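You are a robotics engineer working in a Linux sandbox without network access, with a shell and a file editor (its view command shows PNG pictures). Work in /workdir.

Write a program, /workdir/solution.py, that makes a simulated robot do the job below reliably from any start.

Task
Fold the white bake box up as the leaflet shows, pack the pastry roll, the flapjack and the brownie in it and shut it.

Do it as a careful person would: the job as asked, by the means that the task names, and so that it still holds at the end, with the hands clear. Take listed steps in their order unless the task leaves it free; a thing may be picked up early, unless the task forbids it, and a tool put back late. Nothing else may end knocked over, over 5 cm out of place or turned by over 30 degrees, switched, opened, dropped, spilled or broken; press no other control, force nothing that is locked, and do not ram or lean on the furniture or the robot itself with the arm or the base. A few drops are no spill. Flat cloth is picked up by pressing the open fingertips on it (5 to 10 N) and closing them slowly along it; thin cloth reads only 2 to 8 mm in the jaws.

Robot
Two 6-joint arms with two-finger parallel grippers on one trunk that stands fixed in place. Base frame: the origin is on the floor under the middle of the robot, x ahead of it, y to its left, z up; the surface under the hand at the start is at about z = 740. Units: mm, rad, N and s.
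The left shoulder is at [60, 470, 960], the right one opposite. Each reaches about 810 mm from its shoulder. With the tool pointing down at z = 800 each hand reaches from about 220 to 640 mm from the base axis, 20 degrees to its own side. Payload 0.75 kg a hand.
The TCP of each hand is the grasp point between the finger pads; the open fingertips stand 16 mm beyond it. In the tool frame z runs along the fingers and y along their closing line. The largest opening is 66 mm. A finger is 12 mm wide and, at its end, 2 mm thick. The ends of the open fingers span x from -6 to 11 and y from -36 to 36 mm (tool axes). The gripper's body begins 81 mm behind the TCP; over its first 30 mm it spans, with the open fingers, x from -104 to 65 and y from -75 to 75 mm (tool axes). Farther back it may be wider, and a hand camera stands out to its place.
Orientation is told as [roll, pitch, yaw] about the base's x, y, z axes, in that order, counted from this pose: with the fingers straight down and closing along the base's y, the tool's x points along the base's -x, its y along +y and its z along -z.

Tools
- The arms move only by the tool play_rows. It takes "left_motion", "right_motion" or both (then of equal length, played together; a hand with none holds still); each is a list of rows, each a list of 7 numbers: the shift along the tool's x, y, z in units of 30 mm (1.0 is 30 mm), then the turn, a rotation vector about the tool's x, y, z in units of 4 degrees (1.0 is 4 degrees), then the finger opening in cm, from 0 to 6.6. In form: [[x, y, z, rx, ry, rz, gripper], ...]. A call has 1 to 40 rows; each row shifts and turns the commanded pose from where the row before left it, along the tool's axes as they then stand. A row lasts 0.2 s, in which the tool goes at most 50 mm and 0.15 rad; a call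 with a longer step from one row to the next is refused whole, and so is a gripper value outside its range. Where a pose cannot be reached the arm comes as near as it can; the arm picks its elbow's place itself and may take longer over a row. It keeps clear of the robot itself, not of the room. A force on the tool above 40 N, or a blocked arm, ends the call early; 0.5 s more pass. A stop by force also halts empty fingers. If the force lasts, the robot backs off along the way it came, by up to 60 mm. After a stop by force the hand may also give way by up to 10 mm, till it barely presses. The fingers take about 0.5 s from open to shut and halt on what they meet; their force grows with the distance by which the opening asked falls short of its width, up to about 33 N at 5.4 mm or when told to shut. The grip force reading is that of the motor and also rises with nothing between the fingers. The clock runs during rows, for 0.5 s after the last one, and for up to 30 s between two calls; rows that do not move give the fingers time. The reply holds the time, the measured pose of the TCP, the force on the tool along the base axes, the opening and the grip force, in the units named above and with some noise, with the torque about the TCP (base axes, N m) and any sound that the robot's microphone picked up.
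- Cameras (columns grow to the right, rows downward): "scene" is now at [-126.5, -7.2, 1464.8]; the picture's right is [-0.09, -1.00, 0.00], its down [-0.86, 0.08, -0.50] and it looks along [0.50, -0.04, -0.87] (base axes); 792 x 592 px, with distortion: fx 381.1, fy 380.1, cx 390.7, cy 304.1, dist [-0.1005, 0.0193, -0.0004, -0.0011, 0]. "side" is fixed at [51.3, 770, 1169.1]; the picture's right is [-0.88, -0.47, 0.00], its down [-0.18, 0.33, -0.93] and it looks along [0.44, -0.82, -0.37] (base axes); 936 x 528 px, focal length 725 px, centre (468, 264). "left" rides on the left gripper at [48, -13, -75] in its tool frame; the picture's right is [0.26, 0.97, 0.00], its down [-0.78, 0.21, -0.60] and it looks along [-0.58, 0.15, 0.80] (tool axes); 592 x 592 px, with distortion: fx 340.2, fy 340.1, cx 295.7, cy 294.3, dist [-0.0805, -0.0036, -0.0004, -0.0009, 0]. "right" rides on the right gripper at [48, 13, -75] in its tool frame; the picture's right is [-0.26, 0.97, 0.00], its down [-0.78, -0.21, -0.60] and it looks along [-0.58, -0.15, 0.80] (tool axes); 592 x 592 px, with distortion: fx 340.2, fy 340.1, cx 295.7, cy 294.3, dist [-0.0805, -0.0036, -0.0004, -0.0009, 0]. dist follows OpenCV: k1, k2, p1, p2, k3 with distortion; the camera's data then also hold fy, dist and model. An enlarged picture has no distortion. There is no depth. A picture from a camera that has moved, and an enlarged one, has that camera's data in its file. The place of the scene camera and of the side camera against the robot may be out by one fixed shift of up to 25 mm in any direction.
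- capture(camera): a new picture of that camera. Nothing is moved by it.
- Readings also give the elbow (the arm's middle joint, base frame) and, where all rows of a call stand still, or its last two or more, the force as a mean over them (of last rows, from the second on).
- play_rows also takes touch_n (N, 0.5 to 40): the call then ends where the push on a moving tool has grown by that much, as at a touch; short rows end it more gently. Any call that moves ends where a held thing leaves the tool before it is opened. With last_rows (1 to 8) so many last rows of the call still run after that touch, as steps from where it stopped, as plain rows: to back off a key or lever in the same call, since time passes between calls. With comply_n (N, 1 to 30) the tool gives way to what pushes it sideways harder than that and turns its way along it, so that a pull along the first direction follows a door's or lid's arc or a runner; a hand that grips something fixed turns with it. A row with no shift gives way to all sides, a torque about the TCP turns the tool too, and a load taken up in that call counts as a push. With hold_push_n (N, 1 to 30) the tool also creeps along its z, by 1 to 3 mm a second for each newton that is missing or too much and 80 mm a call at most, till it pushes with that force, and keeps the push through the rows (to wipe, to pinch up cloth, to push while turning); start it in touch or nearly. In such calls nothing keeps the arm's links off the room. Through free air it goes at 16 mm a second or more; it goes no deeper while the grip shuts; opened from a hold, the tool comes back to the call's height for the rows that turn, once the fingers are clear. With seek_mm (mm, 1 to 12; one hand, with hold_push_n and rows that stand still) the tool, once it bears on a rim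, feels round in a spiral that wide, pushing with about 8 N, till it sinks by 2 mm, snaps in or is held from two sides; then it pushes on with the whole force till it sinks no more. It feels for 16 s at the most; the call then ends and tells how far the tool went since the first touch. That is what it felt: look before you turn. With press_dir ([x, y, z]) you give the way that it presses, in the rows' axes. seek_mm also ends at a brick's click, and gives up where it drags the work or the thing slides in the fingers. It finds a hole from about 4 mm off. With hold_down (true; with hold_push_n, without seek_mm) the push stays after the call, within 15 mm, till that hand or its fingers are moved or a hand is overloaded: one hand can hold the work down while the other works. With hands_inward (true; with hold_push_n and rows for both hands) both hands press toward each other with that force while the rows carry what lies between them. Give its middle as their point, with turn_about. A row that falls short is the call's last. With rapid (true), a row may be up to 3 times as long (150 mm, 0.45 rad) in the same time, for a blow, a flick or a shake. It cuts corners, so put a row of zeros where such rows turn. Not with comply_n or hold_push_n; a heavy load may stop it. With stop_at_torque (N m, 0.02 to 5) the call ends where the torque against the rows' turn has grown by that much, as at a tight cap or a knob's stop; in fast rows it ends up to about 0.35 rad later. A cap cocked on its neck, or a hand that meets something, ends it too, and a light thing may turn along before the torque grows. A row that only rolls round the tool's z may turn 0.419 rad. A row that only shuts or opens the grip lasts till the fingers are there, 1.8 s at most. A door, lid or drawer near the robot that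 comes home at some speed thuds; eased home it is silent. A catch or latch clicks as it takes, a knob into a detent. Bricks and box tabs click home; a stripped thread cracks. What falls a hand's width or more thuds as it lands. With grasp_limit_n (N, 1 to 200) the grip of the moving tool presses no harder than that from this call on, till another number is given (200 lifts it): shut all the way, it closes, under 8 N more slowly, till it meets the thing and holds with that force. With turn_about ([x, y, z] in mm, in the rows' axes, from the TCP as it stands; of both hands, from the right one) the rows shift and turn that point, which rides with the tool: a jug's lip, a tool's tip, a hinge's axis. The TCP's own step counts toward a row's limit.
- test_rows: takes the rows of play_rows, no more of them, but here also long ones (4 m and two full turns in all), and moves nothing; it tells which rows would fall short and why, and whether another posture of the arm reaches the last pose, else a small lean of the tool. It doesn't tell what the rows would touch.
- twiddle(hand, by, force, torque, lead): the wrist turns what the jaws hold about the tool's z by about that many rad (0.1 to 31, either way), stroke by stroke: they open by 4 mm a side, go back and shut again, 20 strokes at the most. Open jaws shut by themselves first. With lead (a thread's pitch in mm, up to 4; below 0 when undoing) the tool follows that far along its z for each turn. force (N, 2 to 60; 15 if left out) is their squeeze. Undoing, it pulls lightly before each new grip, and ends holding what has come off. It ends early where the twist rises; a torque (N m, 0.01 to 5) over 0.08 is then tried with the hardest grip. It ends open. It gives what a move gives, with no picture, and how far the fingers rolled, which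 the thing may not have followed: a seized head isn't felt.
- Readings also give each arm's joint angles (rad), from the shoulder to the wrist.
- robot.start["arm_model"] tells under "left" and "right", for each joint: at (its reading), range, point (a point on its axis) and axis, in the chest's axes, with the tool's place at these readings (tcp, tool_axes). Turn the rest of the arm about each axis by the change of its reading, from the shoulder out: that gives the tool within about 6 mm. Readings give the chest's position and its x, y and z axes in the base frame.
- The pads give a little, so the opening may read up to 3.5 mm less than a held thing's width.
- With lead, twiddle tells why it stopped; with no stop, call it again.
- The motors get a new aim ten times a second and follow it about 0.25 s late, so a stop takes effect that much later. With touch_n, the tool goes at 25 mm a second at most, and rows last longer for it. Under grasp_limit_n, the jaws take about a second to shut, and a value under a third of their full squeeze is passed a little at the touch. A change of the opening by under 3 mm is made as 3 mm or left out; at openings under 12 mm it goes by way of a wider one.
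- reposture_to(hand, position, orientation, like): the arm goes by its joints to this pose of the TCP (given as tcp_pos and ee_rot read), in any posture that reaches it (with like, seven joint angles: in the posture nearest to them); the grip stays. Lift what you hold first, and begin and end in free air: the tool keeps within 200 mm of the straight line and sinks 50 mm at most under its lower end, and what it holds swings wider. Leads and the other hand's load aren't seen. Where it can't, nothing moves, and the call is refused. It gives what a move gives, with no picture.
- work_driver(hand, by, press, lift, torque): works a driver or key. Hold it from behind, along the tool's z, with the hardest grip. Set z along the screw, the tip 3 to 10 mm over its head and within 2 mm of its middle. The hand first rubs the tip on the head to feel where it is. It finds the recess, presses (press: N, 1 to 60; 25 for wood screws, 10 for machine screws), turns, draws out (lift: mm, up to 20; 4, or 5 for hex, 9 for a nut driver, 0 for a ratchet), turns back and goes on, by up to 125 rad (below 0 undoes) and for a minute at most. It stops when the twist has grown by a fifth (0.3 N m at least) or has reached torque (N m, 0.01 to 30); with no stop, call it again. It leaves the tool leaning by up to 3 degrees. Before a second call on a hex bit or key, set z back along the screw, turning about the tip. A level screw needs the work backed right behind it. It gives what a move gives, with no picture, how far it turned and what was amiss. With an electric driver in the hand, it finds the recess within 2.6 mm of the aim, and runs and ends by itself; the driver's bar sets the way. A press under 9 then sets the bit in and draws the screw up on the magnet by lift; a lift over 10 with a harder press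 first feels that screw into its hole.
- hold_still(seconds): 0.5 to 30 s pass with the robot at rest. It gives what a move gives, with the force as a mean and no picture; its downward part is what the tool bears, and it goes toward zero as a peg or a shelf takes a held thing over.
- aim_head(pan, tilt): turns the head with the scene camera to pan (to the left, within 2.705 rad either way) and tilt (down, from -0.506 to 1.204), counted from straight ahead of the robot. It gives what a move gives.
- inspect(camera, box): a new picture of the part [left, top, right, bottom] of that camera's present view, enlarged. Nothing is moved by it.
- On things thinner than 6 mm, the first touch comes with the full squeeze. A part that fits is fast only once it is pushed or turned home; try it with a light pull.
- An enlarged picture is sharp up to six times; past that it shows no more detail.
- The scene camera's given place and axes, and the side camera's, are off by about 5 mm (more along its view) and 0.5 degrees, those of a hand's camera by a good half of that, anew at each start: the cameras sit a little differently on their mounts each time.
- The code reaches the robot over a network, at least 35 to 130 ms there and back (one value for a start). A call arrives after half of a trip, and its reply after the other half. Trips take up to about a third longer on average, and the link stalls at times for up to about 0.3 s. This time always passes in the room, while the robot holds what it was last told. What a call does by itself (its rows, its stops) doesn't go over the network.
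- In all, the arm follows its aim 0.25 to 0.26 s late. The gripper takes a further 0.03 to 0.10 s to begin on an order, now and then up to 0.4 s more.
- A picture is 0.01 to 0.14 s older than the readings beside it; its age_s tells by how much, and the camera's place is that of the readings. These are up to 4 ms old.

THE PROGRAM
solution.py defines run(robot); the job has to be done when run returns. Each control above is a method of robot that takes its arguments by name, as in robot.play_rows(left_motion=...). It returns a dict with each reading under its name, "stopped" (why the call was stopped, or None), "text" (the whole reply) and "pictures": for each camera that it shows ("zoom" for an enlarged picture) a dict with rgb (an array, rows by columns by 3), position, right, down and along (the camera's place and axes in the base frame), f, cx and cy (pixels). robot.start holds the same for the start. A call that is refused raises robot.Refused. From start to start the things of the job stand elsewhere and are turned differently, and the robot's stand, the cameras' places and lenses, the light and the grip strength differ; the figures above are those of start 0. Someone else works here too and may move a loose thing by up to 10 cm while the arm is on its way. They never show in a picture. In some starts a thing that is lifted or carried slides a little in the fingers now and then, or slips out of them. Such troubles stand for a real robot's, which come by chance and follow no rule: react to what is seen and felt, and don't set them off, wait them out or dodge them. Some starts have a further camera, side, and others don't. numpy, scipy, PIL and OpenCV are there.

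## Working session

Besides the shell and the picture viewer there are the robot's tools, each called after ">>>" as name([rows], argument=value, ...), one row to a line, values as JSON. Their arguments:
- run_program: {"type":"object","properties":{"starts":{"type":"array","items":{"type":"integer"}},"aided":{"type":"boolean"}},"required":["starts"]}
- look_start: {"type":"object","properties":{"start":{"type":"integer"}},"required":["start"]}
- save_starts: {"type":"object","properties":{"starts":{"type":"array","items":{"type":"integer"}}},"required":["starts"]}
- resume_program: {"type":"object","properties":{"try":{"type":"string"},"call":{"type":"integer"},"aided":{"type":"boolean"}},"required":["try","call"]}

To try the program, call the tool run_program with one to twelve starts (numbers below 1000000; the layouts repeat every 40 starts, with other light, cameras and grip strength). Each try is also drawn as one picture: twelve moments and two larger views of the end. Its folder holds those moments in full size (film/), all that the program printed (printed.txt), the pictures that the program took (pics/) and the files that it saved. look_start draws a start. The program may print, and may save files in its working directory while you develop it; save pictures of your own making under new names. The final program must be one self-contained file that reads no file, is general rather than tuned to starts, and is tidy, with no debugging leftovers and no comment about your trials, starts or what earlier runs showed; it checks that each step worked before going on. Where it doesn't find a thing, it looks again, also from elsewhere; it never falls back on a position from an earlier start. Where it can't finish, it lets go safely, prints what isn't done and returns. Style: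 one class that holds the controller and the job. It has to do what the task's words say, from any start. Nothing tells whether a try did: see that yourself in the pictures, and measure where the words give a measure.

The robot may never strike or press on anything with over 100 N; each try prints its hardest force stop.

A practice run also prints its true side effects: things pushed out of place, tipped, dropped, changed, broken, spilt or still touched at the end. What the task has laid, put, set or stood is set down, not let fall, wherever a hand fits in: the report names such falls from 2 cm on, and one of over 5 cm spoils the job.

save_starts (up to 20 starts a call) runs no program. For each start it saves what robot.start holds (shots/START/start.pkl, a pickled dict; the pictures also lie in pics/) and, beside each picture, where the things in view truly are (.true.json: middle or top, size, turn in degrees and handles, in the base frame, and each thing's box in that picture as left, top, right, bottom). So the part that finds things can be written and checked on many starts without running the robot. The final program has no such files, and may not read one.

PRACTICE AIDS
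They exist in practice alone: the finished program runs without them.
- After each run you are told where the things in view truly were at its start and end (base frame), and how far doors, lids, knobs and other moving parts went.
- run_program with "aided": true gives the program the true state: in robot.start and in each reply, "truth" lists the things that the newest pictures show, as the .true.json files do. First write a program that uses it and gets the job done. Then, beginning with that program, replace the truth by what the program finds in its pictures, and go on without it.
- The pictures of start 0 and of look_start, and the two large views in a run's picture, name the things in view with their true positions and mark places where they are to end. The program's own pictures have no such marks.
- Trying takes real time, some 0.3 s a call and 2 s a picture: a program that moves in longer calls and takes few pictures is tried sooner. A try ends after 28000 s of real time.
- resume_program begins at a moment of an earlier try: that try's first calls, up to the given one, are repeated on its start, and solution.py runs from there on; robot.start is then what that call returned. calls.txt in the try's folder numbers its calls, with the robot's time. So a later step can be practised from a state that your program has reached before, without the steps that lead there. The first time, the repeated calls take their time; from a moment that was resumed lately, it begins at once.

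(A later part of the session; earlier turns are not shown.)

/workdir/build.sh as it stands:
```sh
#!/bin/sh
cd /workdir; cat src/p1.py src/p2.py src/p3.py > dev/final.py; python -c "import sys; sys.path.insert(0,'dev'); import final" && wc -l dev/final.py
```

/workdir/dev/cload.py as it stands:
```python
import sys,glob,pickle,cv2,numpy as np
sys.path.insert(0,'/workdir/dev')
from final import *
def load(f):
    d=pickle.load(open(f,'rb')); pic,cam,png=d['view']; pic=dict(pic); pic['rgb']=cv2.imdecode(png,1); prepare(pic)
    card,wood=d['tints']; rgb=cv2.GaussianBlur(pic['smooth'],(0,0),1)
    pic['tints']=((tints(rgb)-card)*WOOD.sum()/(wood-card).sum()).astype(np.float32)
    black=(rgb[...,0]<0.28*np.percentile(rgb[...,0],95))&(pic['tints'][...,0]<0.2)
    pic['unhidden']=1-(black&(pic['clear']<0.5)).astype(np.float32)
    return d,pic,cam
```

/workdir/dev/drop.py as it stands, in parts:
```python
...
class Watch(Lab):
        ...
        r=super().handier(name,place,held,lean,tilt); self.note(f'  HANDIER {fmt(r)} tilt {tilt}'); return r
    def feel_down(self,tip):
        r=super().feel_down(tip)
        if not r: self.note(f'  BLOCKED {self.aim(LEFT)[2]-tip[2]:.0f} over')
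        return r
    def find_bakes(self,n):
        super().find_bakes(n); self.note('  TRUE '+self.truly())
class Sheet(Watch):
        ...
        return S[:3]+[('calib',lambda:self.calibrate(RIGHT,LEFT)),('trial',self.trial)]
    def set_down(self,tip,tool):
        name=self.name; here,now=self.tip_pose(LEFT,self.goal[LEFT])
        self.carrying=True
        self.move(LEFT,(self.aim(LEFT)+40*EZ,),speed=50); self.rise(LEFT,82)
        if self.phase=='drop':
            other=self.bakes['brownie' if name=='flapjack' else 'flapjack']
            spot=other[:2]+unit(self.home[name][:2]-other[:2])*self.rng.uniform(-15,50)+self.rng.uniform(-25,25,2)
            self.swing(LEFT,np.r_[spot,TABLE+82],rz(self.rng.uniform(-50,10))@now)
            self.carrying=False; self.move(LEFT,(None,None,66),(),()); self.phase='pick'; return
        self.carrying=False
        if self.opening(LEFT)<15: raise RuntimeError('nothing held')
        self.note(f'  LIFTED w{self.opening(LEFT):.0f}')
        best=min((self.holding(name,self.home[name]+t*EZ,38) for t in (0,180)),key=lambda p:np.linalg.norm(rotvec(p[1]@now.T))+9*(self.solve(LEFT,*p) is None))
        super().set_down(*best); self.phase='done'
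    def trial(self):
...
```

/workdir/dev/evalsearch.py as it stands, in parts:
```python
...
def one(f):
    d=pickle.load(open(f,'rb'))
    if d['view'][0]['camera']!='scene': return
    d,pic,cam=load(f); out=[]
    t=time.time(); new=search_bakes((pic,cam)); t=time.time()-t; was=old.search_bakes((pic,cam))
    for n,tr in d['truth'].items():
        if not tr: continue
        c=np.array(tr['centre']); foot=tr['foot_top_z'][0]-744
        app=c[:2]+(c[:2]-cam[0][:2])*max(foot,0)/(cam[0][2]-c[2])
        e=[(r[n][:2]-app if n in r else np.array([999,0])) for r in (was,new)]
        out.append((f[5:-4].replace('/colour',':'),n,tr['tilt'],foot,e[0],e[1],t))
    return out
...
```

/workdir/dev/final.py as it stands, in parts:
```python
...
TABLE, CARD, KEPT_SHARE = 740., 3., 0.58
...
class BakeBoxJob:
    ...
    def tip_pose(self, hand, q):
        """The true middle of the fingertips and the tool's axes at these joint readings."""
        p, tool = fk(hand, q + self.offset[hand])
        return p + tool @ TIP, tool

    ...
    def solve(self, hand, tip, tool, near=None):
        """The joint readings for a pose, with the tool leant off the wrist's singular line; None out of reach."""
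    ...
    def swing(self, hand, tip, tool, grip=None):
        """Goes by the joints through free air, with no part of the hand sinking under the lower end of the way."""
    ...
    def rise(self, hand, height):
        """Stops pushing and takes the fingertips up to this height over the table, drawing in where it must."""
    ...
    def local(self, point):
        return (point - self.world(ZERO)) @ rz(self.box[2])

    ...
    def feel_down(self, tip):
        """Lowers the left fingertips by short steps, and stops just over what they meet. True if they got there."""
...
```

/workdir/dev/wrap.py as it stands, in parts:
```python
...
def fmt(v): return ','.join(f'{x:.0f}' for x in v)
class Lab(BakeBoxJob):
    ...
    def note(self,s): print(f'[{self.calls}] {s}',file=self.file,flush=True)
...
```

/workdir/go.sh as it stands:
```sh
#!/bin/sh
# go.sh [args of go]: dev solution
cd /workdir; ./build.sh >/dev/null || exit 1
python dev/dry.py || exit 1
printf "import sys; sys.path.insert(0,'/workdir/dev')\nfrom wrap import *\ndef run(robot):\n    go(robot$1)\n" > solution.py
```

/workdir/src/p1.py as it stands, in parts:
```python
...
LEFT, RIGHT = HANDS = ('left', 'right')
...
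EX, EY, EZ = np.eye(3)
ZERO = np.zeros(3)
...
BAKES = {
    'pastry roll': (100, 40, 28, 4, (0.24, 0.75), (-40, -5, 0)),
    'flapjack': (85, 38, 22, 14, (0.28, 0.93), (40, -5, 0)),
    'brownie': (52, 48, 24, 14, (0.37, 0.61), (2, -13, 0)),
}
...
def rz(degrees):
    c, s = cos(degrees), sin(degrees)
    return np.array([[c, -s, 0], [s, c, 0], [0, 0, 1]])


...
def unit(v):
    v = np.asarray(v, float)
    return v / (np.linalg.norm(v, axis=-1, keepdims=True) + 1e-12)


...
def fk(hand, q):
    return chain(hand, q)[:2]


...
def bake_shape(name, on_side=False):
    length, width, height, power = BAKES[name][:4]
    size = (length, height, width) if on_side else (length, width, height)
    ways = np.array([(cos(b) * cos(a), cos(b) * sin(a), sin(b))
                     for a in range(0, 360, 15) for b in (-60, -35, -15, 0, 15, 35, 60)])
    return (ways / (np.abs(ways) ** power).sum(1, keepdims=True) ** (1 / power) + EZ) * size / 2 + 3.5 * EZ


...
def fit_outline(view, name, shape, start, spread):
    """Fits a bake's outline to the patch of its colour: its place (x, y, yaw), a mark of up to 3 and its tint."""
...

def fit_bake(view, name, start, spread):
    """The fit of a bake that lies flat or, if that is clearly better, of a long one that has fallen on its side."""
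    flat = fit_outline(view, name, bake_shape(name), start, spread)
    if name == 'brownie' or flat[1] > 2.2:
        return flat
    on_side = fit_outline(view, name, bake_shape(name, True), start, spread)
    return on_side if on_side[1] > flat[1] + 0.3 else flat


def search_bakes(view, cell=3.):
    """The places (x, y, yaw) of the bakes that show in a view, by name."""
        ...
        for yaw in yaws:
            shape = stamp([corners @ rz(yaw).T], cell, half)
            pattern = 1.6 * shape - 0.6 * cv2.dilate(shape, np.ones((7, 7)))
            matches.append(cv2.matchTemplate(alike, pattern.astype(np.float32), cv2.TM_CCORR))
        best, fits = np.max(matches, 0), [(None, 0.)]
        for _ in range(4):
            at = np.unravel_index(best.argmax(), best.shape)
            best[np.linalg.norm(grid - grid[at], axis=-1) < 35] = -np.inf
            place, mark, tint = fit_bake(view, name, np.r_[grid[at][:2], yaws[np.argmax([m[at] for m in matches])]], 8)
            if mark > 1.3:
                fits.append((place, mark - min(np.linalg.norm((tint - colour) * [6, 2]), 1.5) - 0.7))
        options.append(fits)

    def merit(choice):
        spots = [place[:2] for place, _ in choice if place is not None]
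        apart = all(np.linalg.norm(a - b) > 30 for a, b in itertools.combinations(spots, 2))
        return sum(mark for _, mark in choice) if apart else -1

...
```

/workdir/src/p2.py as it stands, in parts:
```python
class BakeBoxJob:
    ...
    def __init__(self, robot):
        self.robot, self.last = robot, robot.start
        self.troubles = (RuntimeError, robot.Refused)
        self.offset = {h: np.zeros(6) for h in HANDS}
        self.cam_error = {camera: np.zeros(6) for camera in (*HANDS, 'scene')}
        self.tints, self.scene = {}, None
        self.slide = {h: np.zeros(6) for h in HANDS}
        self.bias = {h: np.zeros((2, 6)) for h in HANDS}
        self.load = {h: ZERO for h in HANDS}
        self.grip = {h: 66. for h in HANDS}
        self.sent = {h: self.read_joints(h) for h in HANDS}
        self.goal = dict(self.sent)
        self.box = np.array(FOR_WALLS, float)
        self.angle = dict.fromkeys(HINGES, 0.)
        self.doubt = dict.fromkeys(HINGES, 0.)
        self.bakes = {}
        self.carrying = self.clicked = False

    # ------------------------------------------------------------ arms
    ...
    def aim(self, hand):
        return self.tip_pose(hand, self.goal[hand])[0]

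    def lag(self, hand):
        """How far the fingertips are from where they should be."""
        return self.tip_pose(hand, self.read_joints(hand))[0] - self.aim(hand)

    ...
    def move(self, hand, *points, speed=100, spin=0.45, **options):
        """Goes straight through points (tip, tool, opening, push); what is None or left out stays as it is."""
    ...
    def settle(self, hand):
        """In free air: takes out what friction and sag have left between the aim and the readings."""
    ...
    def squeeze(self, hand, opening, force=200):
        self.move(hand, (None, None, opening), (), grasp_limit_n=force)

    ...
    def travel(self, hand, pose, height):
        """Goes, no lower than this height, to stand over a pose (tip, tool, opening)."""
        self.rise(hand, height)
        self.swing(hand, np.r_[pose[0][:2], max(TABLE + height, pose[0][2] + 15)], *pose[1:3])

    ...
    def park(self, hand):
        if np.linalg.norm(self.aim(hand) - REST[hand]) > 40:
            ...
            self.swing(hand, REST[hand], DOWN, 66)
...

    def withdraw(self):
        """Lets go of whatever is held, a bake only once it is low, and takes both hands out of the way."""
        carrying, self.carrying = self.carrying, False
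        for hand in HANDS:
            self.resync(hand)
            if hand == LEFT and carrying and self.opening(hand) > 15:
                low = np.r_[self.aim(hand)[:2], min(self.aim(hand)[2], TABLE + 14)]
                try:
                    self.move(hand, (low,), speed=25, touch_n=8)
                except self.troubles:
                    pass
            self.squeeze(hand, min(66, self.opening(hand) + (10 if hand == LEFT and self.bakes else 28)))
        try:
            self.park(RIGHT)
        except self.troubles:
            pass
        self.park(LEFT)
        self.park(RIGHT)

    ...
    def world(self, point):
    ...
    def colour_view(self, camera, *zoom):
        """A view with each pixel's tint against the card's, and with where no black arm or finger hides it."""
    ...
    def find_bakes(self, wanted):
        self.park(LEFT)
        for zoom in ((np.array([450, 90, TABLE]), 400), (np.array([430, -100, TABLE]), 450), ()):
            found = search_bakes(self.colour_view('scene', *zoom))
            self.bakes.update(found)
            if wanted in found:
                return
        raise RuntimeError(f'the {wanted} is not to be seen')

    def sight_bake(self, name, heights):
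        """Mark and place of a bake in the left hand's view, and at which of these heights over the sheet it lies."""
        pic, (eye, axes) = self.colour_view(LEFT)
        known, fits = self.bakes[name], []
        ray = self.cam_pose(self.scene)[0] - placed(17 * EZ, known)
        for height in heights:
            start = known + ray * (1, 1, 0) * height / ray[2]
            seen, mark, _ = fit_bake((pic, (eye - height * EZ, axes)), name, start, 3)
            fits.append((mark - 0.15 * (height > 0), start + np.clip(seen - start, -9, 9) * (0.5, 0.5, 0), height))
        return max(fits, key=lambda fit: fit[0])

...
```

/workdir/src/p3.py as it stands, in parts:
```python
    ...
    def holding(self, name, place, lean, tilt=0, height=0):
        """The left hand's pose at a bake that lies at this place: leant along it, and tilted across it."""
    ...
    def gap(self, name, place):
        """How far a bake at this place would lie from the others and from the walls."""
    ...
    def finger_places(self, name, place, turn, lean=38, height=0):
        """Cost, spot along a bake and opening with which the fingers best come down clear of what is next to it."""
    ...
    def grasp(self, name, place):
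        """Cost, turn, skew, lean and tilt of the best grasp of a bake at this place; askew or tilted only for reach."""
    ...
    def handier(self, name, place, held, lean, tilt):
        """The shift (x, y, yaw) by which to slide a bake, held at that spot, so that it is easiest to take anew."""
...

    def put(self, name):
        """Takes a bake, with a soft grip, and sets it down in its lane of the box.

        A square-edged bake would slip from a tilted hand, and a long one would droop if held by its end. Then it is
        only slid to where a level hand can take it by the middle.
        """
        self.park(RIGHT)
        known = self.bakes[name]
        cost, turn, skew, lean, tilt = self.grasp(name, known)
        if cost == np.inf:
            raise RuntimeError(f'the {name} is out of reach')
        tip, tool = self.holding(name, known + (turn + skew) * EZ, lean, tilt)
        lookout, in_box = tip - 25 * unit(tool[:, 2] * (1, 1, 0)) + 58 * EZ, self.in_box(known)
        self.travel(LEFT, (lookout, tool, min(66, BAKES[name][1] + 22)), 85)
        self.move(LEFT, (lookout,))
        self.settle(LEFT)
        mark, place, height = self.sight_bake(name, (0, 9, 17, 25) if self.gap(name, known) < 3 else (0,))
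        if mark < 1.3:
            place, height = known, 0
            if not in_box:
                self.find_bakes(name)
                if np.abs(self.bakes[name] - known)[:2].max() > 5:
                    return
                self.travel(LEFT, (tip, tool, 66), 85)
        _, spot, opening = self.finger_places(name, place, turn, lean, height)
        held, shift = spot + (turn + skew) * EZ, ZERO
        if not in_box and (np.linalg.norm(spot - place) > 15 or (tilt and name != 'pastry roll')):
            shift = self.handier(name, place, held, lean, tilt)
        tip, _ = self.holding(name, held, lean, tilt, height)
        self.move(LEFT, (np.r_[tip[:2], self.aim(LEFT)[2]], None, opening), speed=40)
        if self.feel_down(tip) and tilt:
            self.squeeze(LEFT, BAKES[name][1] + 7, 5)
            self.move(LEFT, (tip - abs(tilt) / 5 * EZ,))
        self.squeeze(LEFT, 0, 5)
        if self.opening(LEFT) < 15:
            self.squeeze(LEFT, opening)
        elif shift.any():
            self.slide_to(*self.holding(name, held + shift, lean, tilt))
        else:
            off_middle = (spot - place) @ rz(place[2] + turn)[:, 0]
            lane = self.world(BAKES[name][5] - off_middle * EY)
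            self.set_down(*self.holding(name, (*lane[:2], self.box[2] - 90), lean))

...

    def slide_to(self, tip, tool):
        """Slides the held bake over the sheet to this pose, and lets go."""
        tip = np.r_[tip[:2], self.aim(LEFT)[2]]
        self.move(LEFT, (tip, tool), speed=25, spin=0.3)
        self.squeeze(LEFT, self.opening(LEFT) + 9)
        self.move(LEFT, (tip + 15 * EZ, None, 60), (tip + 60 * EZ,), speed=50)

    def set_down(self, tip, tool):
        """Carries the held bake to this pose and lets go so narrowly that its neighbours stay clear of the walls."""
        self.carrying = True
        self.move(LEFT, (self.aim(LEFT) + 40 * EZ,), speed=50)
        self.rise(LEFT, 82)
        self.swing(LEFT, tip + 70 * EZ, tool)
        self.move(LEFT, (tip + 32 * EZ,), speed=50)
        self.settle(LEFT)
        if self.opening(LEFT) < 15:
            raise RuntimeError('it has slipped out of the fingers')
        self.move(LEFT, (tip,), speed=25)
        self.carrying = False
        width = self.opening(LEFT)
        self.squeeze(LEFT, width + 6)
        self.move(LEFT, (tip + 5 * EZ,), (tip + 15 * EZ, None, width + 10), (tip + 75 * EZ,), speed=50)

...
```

```bash
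cd /workdir; cat > dev/evalside.py <<'E'
import sys,re,time; sys.path.insert(0,'/workdir/dev')
from cload import *
from multiprocessing import Pool
cv2.setNumThreads(1)
def one(f):
    d,pic,cam=load(f); out=[]; hand=pic['camera']!='scene'
    for n,tr in d['truth'].items():
        if not tr or n=='brownie' or tr['foot_top_z'][0]>747: continue
        side=70<tr['tilt']<110
        if not side and 10<tr['tilt']<170: continue
        c=np.array([*tr['centre'][:2],tr['yaw']])
        if hand and np.hypot(*(fk(LEFT,pic['q'])[0][:2]-c[:2]))>60: continue
        a,b=(fit_outline((pic,cam),n,bake_shape(n,s),c,8) for s in (False,True))
        out.append((f,hand,n,side,a[1],b[1],np.hypot(*(a[0]-b[0])[:2])))
    return out
fs=sorted(glob.glob('runs/095_*/colour*.pkl')+glob.glob('runs/09[01]_*/colour*.pkl'))
with Pool(2) as p: R=[x for r in p.map(one,fs) for x in r]
for hand in (False,True):
  for n in ('pastry roll','flapjack'):
    for side in (False,True):
        M=np.array([r[4:] for r in R if r[1:4]==(hand,n,side) and max(r[4:6])>1.0])
        print('hand' if hand else 'scene',n,'side' if side else 'flat',len(M),'flat mark',np.round(np.percentile(M[:,0],[1,10,50,90]),2),'gain',np.round(np.percentile(M[:,1]-M[:,0],[10,25,50,90,97,100]),2),'shift',np.round(np.median(M[:,2]),1))
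E
time python dev/evalside.py
```

```text
scene pastry roll flat 317 flat mark [1.56 1.72 2.   2.16] gain [-0.53 -0.19 -0.07  0.22  0.31  0.61] shift 5.4
scene pastry roll side 112 flat mark [0.98 1.18 1.64 1.91] gain [0.35 0.48 0.64 0.85 0.93 0.96] shift 5.5
scene flapjack flat 431 flat mark [1.67 2.05 2.43 2.67] gain [-0.62 -0.5  -0.27  0.16  0.2   0.6 ] shift 6.4
scene flapjack side 45 flat mark [0.46 0.71 1.36 1.98] gain [0.4  0.79 1.02 1.37 1.39 1.42] shift 4.3
hand pastry roll flat 54 flat mark [1.18 1.48 1.72 1.99] gain [-0.65 -0.59 -0.47 -0.2  -0.07  0.12] shift 8.8
hand pastry roll side 21 flat mark [0.49 1.13 1.42 2.04] gain [0.1  0.22 0.29 0.65 0.82 0.99] shift 10.2
hand flapjack flat 102 flat mark [1.2  1.51 2.21 2.48] gain [-0.89 -0.75 -0.56 -0.11  0.12  0.26] shift 5.4
hand flapjack side 9 flat mark [0.56 0.58 1.13 1.71] gain [0.23 0.46 0.56 1.28 1.31 1.32] shift 9.6
real	0m30.912s
user	0m55.611s
sys	0m4.695s
```

```bash
cd /workdir; python - <<'E'
import sys; sys.path.insert(0,'dev'); from sub import sub
sub('p1','''def fit_bake(view, name, start, spread):
    """The fit of a bake that lies flat or, if that is clearly better, of a long one that has fallen on its side."""
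    flat = fit_outline(view, name, bake_shape(name), start, spread)
    if name == 'brownie' or flat[1] > 2.2:
        return flat
    on_side = fit_outline(view, name, bake_shape(name, True), start, spread)
    return on_side if on_side[1] > flat[1] + 0.3 else flat


def search_bakes(view, cell=3.):''','''def fit_bake(view, name, start, spread, fallen):
    """The fit of a bake lying flat or, if it is among the fallen and that fits clearly better, on its side."""
    flat = fit_outline(view, name, bake_shape(name), start, spread)
    if name not in fallen:
        return flat
    on_side = fit_outline(view, name, bake_shape(name, True), start, spread)
    return on_side if on_side[1] > flat[1] + 0.3 else flat


def search_bakes(view, fallen, cell=3.):''')
sub('p1',"""            place, mark, tint = fit_bake(view, name, np.r_[grid[at][:2], yaws[np.argmax([m[at] for m in matches])]], 8)
""","""            start = np.r_[grid[at][:2], yaws[np.argmax([m[at] for m in matches])]]
            place, mark, tint = fit_bake(view, name, start, 8, fallen)
""")
sub('p2',"search_bakes(self.colour_view('scene', *zoom))","search_bakes(self.colour_view('scene', *zoom), self.fallen)")
sub('p2',"name, start, 3)","name, start, 3, self.fallen)")
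sub('p2',"""        self.bakes = {}
        self.carrying = self.clicked = False
""","""        self.bakes, self.fallen = {}, set()
        self.carrying, self.clicked = None, False
""")
sub('p2',"""        carrying, self.carrying = self.carrying, False
""","""        carrying, self.carrying = self.carrying, None
        if carrying:
            self.fallen.add(carrying)
""")
s=open('src/p3.py').read()
a=s.index('    def put('); b=s.index('    def slide_to')
s=s[:a]+'''    def put(self, name):
        """Takes a bake, with a soft grip, and sets it down in its lane of the box.

        A square-edged bake would slip from a tilted hand, and a long one would droop if held by its end. Then it is
        only slid to where a level hand can take it by the middle.
        """
        self.park(RIGHT)
        known = self.bakes[name]
        cost, turn, skew, lean, tilt = self.grasp(name, known)
        if cost == np.inf:
            raise RuntimeError(f'the {name} is out of reach')
        in_box = self.in_box(known)
        crowded = in_box or self.gap(name, known) < 15
        tip, tool = self.holding(name, known + (turn + skew) * EZ, lean, tilt)
        lookout = tip - 25 * unit(tool[:, 2] * (1, 1, 0)) + (60 if crowded else 42) * EZ
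        self.travel(LEFT, (lookout, tool, min(66, BAKES[name][1] + 22)), 85)
        self.move(LEFT, (lookout,))
        self.settle(LEFT)
        mark, place, height = self.sight_bake(name, (0, 12, 24) if crowded and name in self.fallen else (0,))
        if mark < 1.3 and not in_box:
            self.find_bakes(name)
            if np.abs(self.bakes[name] - known)[:2].max() > 5:
                return
            self.travel(LEFT, (tip, tool, min(66, BAKES[name][1] + 22)), 85)
        if mark < 0.7 or (not height and (mark < 1.3 or in_box)):
            place, height = known, 0
        _, spot, opening = self.finger_places(name, place, turn, lean, height)
        held, shift = spot + (turn + skew) * EZ, ZERO
        if not in_box and (np.linalg.norm(spot - place) > 15 or (tilt and name != 'pastry roll')):
            shift = self.handier(name, place, held, lean, tilt)
        tip, _ = self.holding(name, held, lean, tilt, height)
        self.take(tip, opening, BAKES[name][1], tilt, crowded)
        if self.opening(LEFT) < 15:
            self.squeeze(LEFT, opening)
        elif shift.any():
            self.slide_to(*self.holding(name, held + shift, lean, tilt))
        else:
            lane = self.world(BAKES[name][5] - (spot - place) @ rz(place[2] + turn)[:, 0] * EY)
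            self.set_down(name, *self.holding(name, (*lane[:2], self.box[2] - 90), lean))

    def take(self, tip, opening, width, tilt, crowded):
        """Comes down astride a bake and grips it. Among others it goes by short steps and stops over what it meets."""
        self.move(LEFT, (tip + (40 if crowded else 30) * EZ, None, opening), speed=40)
        free = np.clip(self.lag(LEFT)[2], 0, 2)
        for height in range(35, 0, -5) if crowded else ():
            self.move(LEFT, (tip + height * EZ,), speed=40)
            if self.lag(LEFT)[2] > free + 3:
                self.move(LEFT, (self.aim(LEFT) + (self.lag(LEFT)[2] + 2) * EZ,), speed=40)
                break
        else:
            self.move(LEFT, (tip,), speed=40)
            if tilt:
                self.squeeze(LEFT, width + 7, 5)
                self.move(LEFT, (tip - abs(tilt) / 5 * EZ,))
        self.squeeze(LEFT, 0, 5)

'''+s[b:]
open('src/p3.py','w').write(s)
sub('p3',"def set_down(self, tip, tool):","def set_down(self, name, tip, tool):")
sub('p3',"        self.carrying = True\n","        self.carrying = name\n")
sub('p3',"        self.carrying = False\n","        self.carrying = None\n")
E
./build.sh; grep -n "carrying" src/*.py; sed -i "s/new=search_bakes((pic,cam))/new=search_bakes((pic,cam),{n for n,t in d['truth'].items() if t and n!='brownie' and (t['tilt']>5 or t['foot_top_z'][0]>747)})/" dev/evalsearch.py; time python dev/evalsearch.py 095
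```

```text
1863 dev/final.py
src/p2.py:20:        self.carrying, self.clicked = None, False
src/p2.py:109:                if self.carrying or 'left the tool' not in stopped:
src/p2.py:217:        carrying, self.carrying = self.carrying, None
src/p2.py:218:        if carrying:
src/p2.py:219:            self.fallen.add(carrying)
src/p2.py:222:            if hand == LEFT and carrying and self.opening(hand) > 15:
src/p3.py:573:        self.carrying = name
src/p3.py:582:        self.carrying = None
flat pastry roll 144 old/new: median [2.6 2.8] >8: [11 12] >20: [8 8] missed [7 7] worse: [('095_start12:568', 0, 8), ('095_start27:470', 2, 6), ('095_start27:495', 1, 6)]
flat flapjack 251 old/new: median [1.1 1.1] >8: [45 40] >20: [24 21] missed [12  8] worse: [('095_start0:339', 16, 26)]
flat brownie 327 old/new: median [1.6 1.6] >8: [28 28] >20: [20 20] missed [20 20] worse: []
side pastry roll 112 old/new: median [11.7  3.5] >8: [77 36] >20: [31 14] missed [17  5] worse: []
side flapjack 45 old/new: median [41.1  2.6] >8: [40  8] >20: [25  1] missed [21  0] worse: []
other pastry roll 71 old/new: median [993.4  32.7] >8: [59 59] >20: [42 41] missed [36 33] worse: [('095_start1:461', 15, 33)]
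other flapjack 31 old/new: median [1.9 1.9] >8: [8 8] >20: [0 0] missed [0 0] worse: []
time 1.207552194595337
real	2m27.519s
user	4m45.803s
sys	0m4.249s
```

```bash
cd /workdir; python - <<'E'
import sys; sys.path.insert(0,'dev'); from sub import sub
sub('p1',"""            place, mark, tint = fit_bake(view, name, start, 8, fallen)
            if mark > 1.3:
""","""            place, mark, tint = fit_bake(view, name, start, 8, fallen)
            mark += 0.4 * (name in fallen)
            if mark > 1.3:
""")
sub('p1','''"""The places (x, y, yaw) of the bakes that show in a view, by name."""''','''"""The places (x, y, yaw) of the bakes that show in a view, by name; one that has fallen may lie on another."""''')
E
./build.sh; sed -i "s/    d,pic,cam=load(f); out=\[\]/    if not any(t and (t['tilt']>5 or t['foot_top_z'][0]>747) for t in d['truth'].values()) and hash(f[-6:])%4: return\n&/" dev/evalsearch.py; time python dev/evalsearch.py 095; python - <<'E'
import pickle,numpy as np
R=pickle.load(open('/tmp/evalsearch.pkl','rb'))
print([(r[0][9:],r[2],r[3],*np.round(r[5]).astype(int).tolist()) for r in R if r[1]=='pastry roll' and (r[3]>=5 or 10<r[2]<70) ])
E
```

```text
1864 dev/final.py
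flat pastry roll 83 old/new: median [2.8 3.3] >8: [10 11] >20: [8 8] missed [7 7] worse: [('095_start12:568', 1, 8), ('095_start27:470', 2, 6)]
flat flapjack 190 old/new: median [1.6 1.6] >8: [45 49] >20: [24 38] missed [12 13] worse: [('095_start0:323', 18, 27), ('095_start0:324', 18, 26), ('095_start0:325', 15, 24), ('095_start0:332', 16, 25), ('095_start0:338', 18, 24)]
flat brownie 266 old/new: median [1.5 1.5] >8: [28 28] >20: [20 20] missed [20 20] worse: []
side pastry roll 112 old/new: median [12.1  3.8] >8: [76 37] >20: [31 12] missed [17  0] worse: []
side flapjack 45 old/new: median [41.5  2.6] >8: [40  8] >20: [25  1] missed [21  0] worse: []
other pastry roll 71 old/new: median [993.4  13.7] >8: [59 59] >20: [42 25] missed [36  2] worse: [('095_start1:223', 11, 28), ('095_start1:461', 16, 33)]
other flapjack 31 old/new: median [1.9 1.9] >8: [8 8] >20: [0 0] missed [0 0] worse: []
time 1.2708745002746582
[('0:323', 90, 22.0, 0, -13), ('0:324', 90, 22.0, 1, -15), ('0:325', 90, 22.0, -8, -10), ('0:330', 90, 22.0, -10, 36), ('0:331', 90, 22.0, 20, 29), ('0:332', 90, 22.0, -7, -9), ('0:337', 90, 22.0, 999, 0), ('0:338', 90, 22.0, 1, -15), ('0:339', 90, 22.0, 5, 19), ('0:344', 90, 22.0, -19, -8), ('0:345', 90, 22.0, 0, -15), ('0:346', 90, 22.0, -2, 0), ('0:357', 90, 22.0, -1, 33), ('0:358', 90, 22.0, -4, -7), ('0:359', 90, 22.0, -11, 37), ('0:360', 90, 22.0, -1, -15), ('0:361', 90, 22.0, -7, -9), ('0:366', 90, 22.0, -18, -9), ('0:367', 90, 22.0, -6, -10), ('1:221', 0, 22.0, 999, 0), ('1:222', 0, 22.0, 26, 20), ('1:223', 0, 22.0, 17, 18), ('1:461', 90, 22.0, 33, 9), ('1:472', 90, 22.0, 12, -1), ('12:218', 0, 22.0, -25, -1), ('12:219', 0, 22.0, 16, 11), ('12:220', 0, 22.0, -22, -5), ('12:225', 0, 22.0, 11, 9), ('12:226', 0, 22.0, 11, 9), ('12:227', 0, 22.0, -22, -5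), ('12:437', 90, 19.0, 14, 5), ('12:448', 90, 19.0, 14, 5), ('19:298', 40, 0.0, 13, 2), ('19:299', 40, 0.0, 24, 26), ('19:310', 40, 0.0, 14, 2), ('19:311', 40, 0.0, 14, 2), ('19:312', 40, 0.0, 13, 3), ('19:313', 40, 0.0, 21, -21), ('19:314', 40, 0.0, 14, 2), ('19:315', 40, 0.0, 12, 3), ('19:326', 40, 0.0, 14, 2), ('19:327', 40, 0.0, 14, 2), ('22:208', 0, 22.0, 2, 1), ('22:329', 0, 22.0, 1, -2), ('3:183', 2, 22.0, 4, -8), ('3:193', 2, 22.0, 4, -9), ('3:204', 36, -1.0, -27, 10), ('3:215', 36, -1.0, -27, 10), ('3:229', 48, -1.0, 11, -2), ('3:237', 48, -1.0, 11, -2), ('3:409', 89, 22.0, -15, -1), ('3:420', 89, 22.0, -15, -1), ('3:443', 89, 22.0, 37, -8), ('3:444', 89, 22.0, 34, -7), ('3:445', 89, 22.0, -9, -10), ('3:446', 89, 22.0, 36, -7), ('3:456', 89, 22.0, 35, -9), ('33:186', 0, 22.0, 9, -3), ('33:284', 0, 22.0, 9, -2), ('6:289', 90, 22.0, -4, 1), ('6:300', 90, 22.0, -5, 1), ('9:298', 63, 0.0, 9, 8), ('9:309', 63, 0.0, 14, 6), ('9:310', 63, 0.0, 19, 0), ('9:311', 63, 0.0, 9, 8), ('9:322', 63, 0.0, 11, 7), ('9:441', 90, 22.0, 30, -12), ('9:442', 90, 22.0, -18, 6), ('9:453', 90, 22.0, 0, 1), ('9:454', 90, 22.0, 30, -9), ('9:455', 90, 22.0, 30, -12)]
real	2m11.744s
user	4m6.120s
sys	0m3.369s
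```

```bash
cd /workdir; python - <<'E'
import sys; sys.path.insert(0,'dev'); from sub import sub
sub('p3',"""        self.move(LEFT, (tip + (40 if crowded else 30) * EZ, None, opening), speed=40)
        free = np.clip(self.lag(LEFT)[2], 0, 2)
        for height in range(35, 0, -5) if crowded else ():
            self.move(LEFT, (tip + height * EZ,), speed=40)
            if self.lag(LEFT)[2] > free + 3:
""","""        over = int(self.aim(LEFT)[2] - tip[2]) if crowded else 30
        self.move(LEFT, (tip + over * EZ, None, opening), speed=40)
        for height in range(over - 5, 2, -5) if crowded else ():
            self.move(LEFT, (tip + height * EZ,), speed=40)
            if self.lag(LEFT)[2] > 3.5:
""")
s=open('dev/drop.py').read()
s=s.replace('''    def feel_down(self,tip):
        r=super().feel_down(tip)
        if not r: self.note(f'  BLOCKED {self.aim(LEFT)[2]-tip[2]:.0f} over')
        return r
''','''    def take(self,tip,*a):
        super().take(tip,*a)
        if self.aim(LEFT)[2]-tip[2]>1: self.note(f'  BLOCKED {self.aim(LEFT)[2]-tip[2]:.0f} over, w{self.opening(LEFT):.0f}')
''')
s=s.replace("def set_down(self,tip,tool):\n        name=self.name; here","def set_down(self,name,tip,tool):\n        here").replace("self.carrying=True","self.carrying=name").replace("self.phase='pick'; return","self.phase='pick'; self.fallen.add(name); return").replace("super().set_down(*best)","super().set_down(name,*best)")
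s+='''class Whole(Watch):
    def set_down(self,name,tip,tool):
        let=self.__dict__.setdefault('let',set())
        if name in let: return super().set_down(name,tip,tool)
        let.add(name); rng=np.random.default_rng(int(self.last['time']*10)); u=rng.uniform(0.1,1)
        self.carrying=name
        self.move(LEFT,(self.aim(LEFT)+40*EZ,),speed=50); self.rise(LEFT,82)
        q=self.goal[LEFT]+u*(self.solve(LEFT,tip+70*EZ,tool)-self.goal[LEFT]); p,t=self.tip_pose(LEFT,q); p[2]=max(p[2],TABLE+82)
        self.swing(LEFT,p,t)
        self.move(LEFT,(None,None,66),(),()); self.squeeze(LEFT,0,5)
        self.note(f'#### {name} let go at {u:.2f}, box {fmt(self.local(p))}')
        raise RuntimeError(f'let go {name[:2]} {u:.2f}')
'''
open('dev/drop.py','w').write(s)
E
./go.sh "" && printf "import sys; sys.path.insert(0,'/workdir/dev')\nfrom drop import *\ndef run(robot):\n    go(robot,cls=Whole)\n" > solution.py; python -c "
import sys; sys.path.insert(0,'dev'); import drop"; awk 'length>120' dev/final.py; python dev/nominal.py
```

```text
dry (388, -37, 4) 642 calls
dry (444, -196, -156) 671 calls
time 0.08969664573669434 gaps [26. 26. 26. 26. 26. 26. 26. 26. 26. 26.]
```

>>> run_program(starts=[22,19,0,3,9,12,27,33,6,1], aided=true)

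```text
start 22: the program ran to its end; ended at 2855 s after 1220 calls; force stops 1, the hardest at 40 N; side effects: bake flapjack was dropped, not set down; flapjack was let fall 7 cm into its place; picture: runs/096_start22/film.png
truly, at the start (base frame, mm): white bake box middle [452.0, -207.0, 741.0], turned -177.0 degrees; pastry roll middle [402.0, 203.0, 758.0], turned 13.0 degrees; white bake box inside top [452.0, -209.0, 743.0], turned -177.0 degrees; flapjack middle [414.0, 129.0, 755.0], turned 4.0 degrees; brownie middle [426.0, 52.0, 756.0], turned 17.0 degrees; white bake box right front ear middle [330.0, -113.0, 741.0], turned to -0.0 degrees (shut 90.0, open 0.0); white bake box right side middle [335.0, -213.0, 741.0], turned to 0.0 degrees (shut 90.0, open 0.0); baking sheet middle [414.0, 129.0, 744.0], turned 9.0 degrees; white bake box front wall middle [446.0, -107.0, 741.0], turned to -0.0 degrees (shut 90.0, open 0.0); white bake box wall top middle [445.0, -78.0, 741.0], turned to -0.0 degrees (shut 90.0, open 0.0); white bake box inner wall middle [443.0, -50.0, 741.0], turned to -0.0 degrees (shut 90.0, open 0.0); white bake box right back ear middle [340.0, -312.0, 741.0], turned to 0.0 degrees (shut 90.0, open 0.0); white bake box back wall middle [457.0, -306.0, 741.0], turned to -0.0 degrees (shut 90.0, open 0.0); white bake box left front ear middle [563.0, -101.0, 741.0], turned to -0.0 degrees (shut 90.0, open 0.0); white bake box left side middle [569.0, -201.0, 741.0], turned to 0.0 degrees (shut 90.0, open 0.0); white bake box right lid wing middle [356.0, -410.0, 741.0], turned to 0.0 degrees (shut 90.0, open 0.0)
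truly, at the end (base frame, mm): white bake box middle [367.0, -146.0, 741.0], turned -166.0 degrees; pastry roll middle [327.0, -150.0, 757.0], turned -76.0 degrees; white bake box inside top [367.0, -148.0, 743.0], turned -166.0 degrees; flapjack middle [403.0, -24.0, 751.0], turned 14.0 degrees; brownie middle [404.0, 39.0, 756.0], turned 12.0 degrees; white bake box lid flap middle [424.0, -378.0, 860.0], turned to 52.9 degrees (shut 90.0, open 0.0); white bake box right lid wing middle [324.0, -332.0, 822.0], turned to 91.5 degrees (shut 90.0, open 0.0); white bake box lid middle [409.0, -318.0, 804.0], turned to -1.2 degrees (shut 90.0, open 0.0); orange t-shirt middle [584.0, 454.0, 775.0], its own corners (two of the hem, then the upper outer ends) [[644.0, 478.0, 741.0], [593.0, 431.0, 741.0], [478.0, 465.0, 741.0], [560.0, 493.0, 741.0]], the middle of its top edge [568.0, 475.0, 817.0], 17% lying open; white bake box left lid wing middle [492.0, -290.0, 822.0], turned to 90.4 degrees (shut 90.0, open 0.0); white bake box right back ear middle [323.0, -230.0, 767.0], turned to 89.4 degrees (shut 90.0, open 0.0); white bake box back wall middle [390.0, -239.0, 755.0], turned to 31.8 degrees (shut 90.0, open 0.0); white bake box left back ear middle [445.0, -200.0, 767.0], turned to 90.0 degrees (shut 90.0, open 0.0); baking sheet middle [392.0, 126.0, 744.0], turned 6.0 degrees; white bake box right side middle [278.0, -168.0, 767.0], turned to 89.2 degrees (shut 90.0, open 0.0); lens cloth middle [537.0, -876.0, 756.0], its own corners [[509.0, -802.0, 741.0], [517.0, -883.0, 741.0], [601.0, -992.0, 741.0], [479.0, -902.0, 741.0]], 24% lying open
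truly, parts that move: white bake box right front ear turns from 90 (shut) to 0 (open) degrees: -0 at the start, -7.4 to 149 on the way, 89.6 at the end; white bake box right side turns from 90 (shut) to 0 (open) degrees: 0 at the start, 0 to 139.8 on the way, 89.2 at the end; white bake box front wall turns from 90 (shut) to 0 (open) degrees: -0 at the start, -2.5 to 102.5 on the way, 89.4 at the end; white bake box wall top turns from 90 (shut) to 0 (open) degrees: -0 at the start, -0.4 to 97.3 on the way, 90.3 at the end; white bake box inner wall turns from 90 (shut) to 0 (open) degrees: -0 at the start, -0 to 109.3 on the way, 88.9 at the end; white bake box right back ear turns from 90 (shut) to 0 (open) degrees: 0 at the start, -7.6 to 152.2 on the way, 89.4 at the end; white bake box back wall turns from 90 (shut) to 0 (open) degrees: -0 at the start, -1 to 73 on the way, 31.8 at the end; white bake box left front ear turns from 90 (shut) to 0 (open) degrees: -0 at the start, -9.4 to 140.1 on the way, 89.6 at the end
[466] trying again, as stopped in row 3 (left hand): the force on the tool passed its limit at 40 N (the readings are from after the stop); the commanded pose is now the measured one
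[892] trying again, as let go pa 0.36
[998] trying again, as let go fl 0.54
[1216] stopped, as 10 tries did not do it; not done: pack the flapjack, pack the brownie, shut the lid
ended at step 16 call 1220 time 2854.5

start 19: the program ran to its end; ended at 2354 s after 1064 calls; force stops 0; side effects: none; picture: runs/096_start19/film.png
truly, at the start (base frame, mm): white bake box middle [395.0, -194.0, 741.0], turned -179.0 degrees; pastry roll middle [417.0, 202.0, 758.0], turned -29.0 degrees; white bake box inside top [395.0, -195.0, 743.0], turned -179.0 degrees; flapjack middle [376.0, 139.0, 755.0], turned -38.0 degrees; brownie middle [333.0, 74.0, 756.0], turned -25.0 degrees; baking sheet middle [376.0, 139.0, 744.0], turned -33.0 degrees; white bake box right front ear middle [276.0, -96.0, 741.0], turned to -0.0 degrees (shut 90.0, open 0.0); white bake box front wall middle [393.0, -94.0, 741.0], turned to -0.0 degrees (shut 90.0, open 0.0); white bake box wall top middle [393.0, -65.0, 741.0], turned to -0.0 degrees (shut 90.0, open 0.0); white bake box right side middle [278.0, -196.0, 741.0], turned to 0.0 degrees (shut 90.0, open 0.0); white bake box inner wall middle [392.0, -37.0, 741.0], turned to -0.0 degrees (shut 90.0, open 0.0); white bake box left front ear middle [510.0, -92.0, 741.0], turned to -0.0 degrees (shut 90.0, open 0.0); white bake box right back ear middle [280.0, -295.0, 741.0], turned to 0.0 degrees (shut 90.0, open 0.0); white bake box back wall middle [397.0, -293.0, 741.0], turned to -0.0 degrees (shut 90.0, open 0.0); white bake box left side middle [512.0, -192.0, 741.0], turned to 0.0 degrees (shut 90.0, open 0.0); orange t-shirt middle [534.0, 454.0, 775.0], its own corners (two of the hem, then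 the upper outer ends) [[594.0, 478.0, 741.0], [543.0, 431.0, 741.0], [428.0, 465.0, 741.0], [510.0, 493.0, 741.0]], the middle of its top edge [518.0, 475.0, 817.0], 17% lying open
truly, at the end (base frame, mm): white bake box middle [363.0, -136.0, 741.0], turned -160.0 degrees; pastry roll middle [306.0, -163.0, 757.0], turned -66.0 degrees; white bake box inside top [364.0, -138.0, 743.0], turned -160.0 degrees; flapjack middle [419.0, -115.0, 754.0], turned -70.0 degrees; brownie middle [367.0, -146.0, 755.0], turned 20.0 degrees; orange t-shirt middle [534.0, 454.0, 775.0], its own corners (two of the hem, then the upper outer ends) [[594.0, 478.0, 741.0], [543.0, 431.0, 741.0], [428.0, 465.0, 741.0], [510.0, 493.0, 741.0]], the middle of its top edge [518.0, 475.0, 817.0], 17% lying open; white bake box right back ear middle [329.0, -225.0, 767.0], turned to 89.4 degrees (shut 90.0, open 0.0); white bake box back wall middle [389.0, -207.0, 767.0], turned to 87.5 degrees (shut 90.0, open 0.0); lens cloth middle [487.0, -876.0, 756.0], its own corners [[459.0, -802.0, 741.0], [467.0, -883.0, 741.0], [551.0, -992.0, 741.0], [429.0, -902.0, 741.0]], 24% lying open; baking sheet middle [376.0, 139.0, 744.0], turned -33.0 degrees; white bake box right lid wing middle [282.0, -170.0, 774.0], turned to 87.8 degrees (shut 90.0, open 0.0); white bake box right side middle [277.0, -168.0, 767.0], turned to 89.2 degrees (shut 90.0, open 0.0)
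truly, parts that move: white bake box right front ear turns from 90 (shut) to 0 (open) degrees: -0 at the start, -10.6 to 142.3 on the way, 89.6 at the end; white bake box front wall turns from 90 (shut) to 0 (open) degrees: -0 at the start, -1.9 to 93.7 on the way, 89.4 at the end; white bake box wall top turns from 90 (shut) to 0 (open) degrees: -0 at the start, -0.5 to 96.2 on the way, 89.3 at the end; white bake box right side turns from 90 (shut) to 0 (open) degrees: 0 at the start, 0 to 141.3 on the way, 89.2 at the end; white bake box inner wall turns from 90 (shut) to 0 (open) degrees: -0 at the start, -0 to 108.9 on the way, 89.9 at the end; white bake box left front ear turns from 90 (shut) to 0 (open) degrees: -0 at the start, -13.1 to 138.7 on the way, 89.6 at the end; white bake box right back ear turns from 90 (shut) to 0 (open) degrees: 0 at the start, -10.8 to 152.4 on the way, 89.4 at the end; white bake box back wall turns from 90 (shut) to 0 (open) degrees: -0 at the start, -0.9 to 90.5 on the way, 87.5 at the end
[793] trying again, as let go pa 0.10
[883] trying again, as let go fl 0.42
[957] trying again, as let go br 0.33
ended at step 19 call 1064 time 2353.9

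start 0: the program ran to its end; ended at 2510 s after 1101 calls; force stops 0; side effects: none; picture: runs/096_start0/film.png
truly, at the start (base frame, mm): white bake box middle [388.0, -37.0, 741.0], turned -176.0 degrees; pastry roll middle [545.0, 222.0, 758.0], turned -106.0 degrees; white bake box inside top [389.0, -39.0, 743.0], turned -176.0 degrees; flapjack middle [474.0, 248.0, 755.0], turned -115.0 degrees; brownie middle [401.0, 275.0, 756.0], turned -102.0 degrees; white bake box right side middle [272.0, -46.0, 741.0], turned to 0.0 degrees (shut 90.0, open 0.0); white bake box back wall middle [396.0, -136.0, 741.0], turned to -0.0 degrees (shut 90.0, open 0.0); white bake box front wall middle [381.0, 63.0, 741.0], turned to -0.0 degrees (shut 90.0, open 0.0); white bake box right back ear middle [279.0, -145.0, 741.0], turned to 0.0 degrees (shut 90.0, open 0.0); orange t-shirt middle [534.0, 554.0, 775.0], its own corners (two of the hem, then the upper outer ends) [[593.0, 579.0, 741.0], [543.0, 531.0, 741.0], [428.0, 565.0, 741.0], [509.0, 593.0, 741.0]], the middle of its top edge [518.0, 575.0, 817.0], 17% lying open; baking sheet middle [474.0, 248.0, 744.0], turned -110.0 degrees; white bake box right front ear middle [264.0, 54.0, 741.0], turned to -0.0 degrees (shut 90.0, open 0.0); white bake box wall top middle [379.0, 91.0, 741.0], turned to -0.0 degrees (shut 90.0, open 0.0); white bake box left side middle [505.0, -28.0, 741.0], turned to 0.0 degrees (shut 90.0, open 0.0); white bake box inner wall middle [377.0, 120.0, 741.0], turned to -0.0 degrees (shut 90.0, open 0.0); white bake box left back ear middle [513.0, -127.0, 741.0], turned to 0.0 degrees (shut 90.0, open 0.0)
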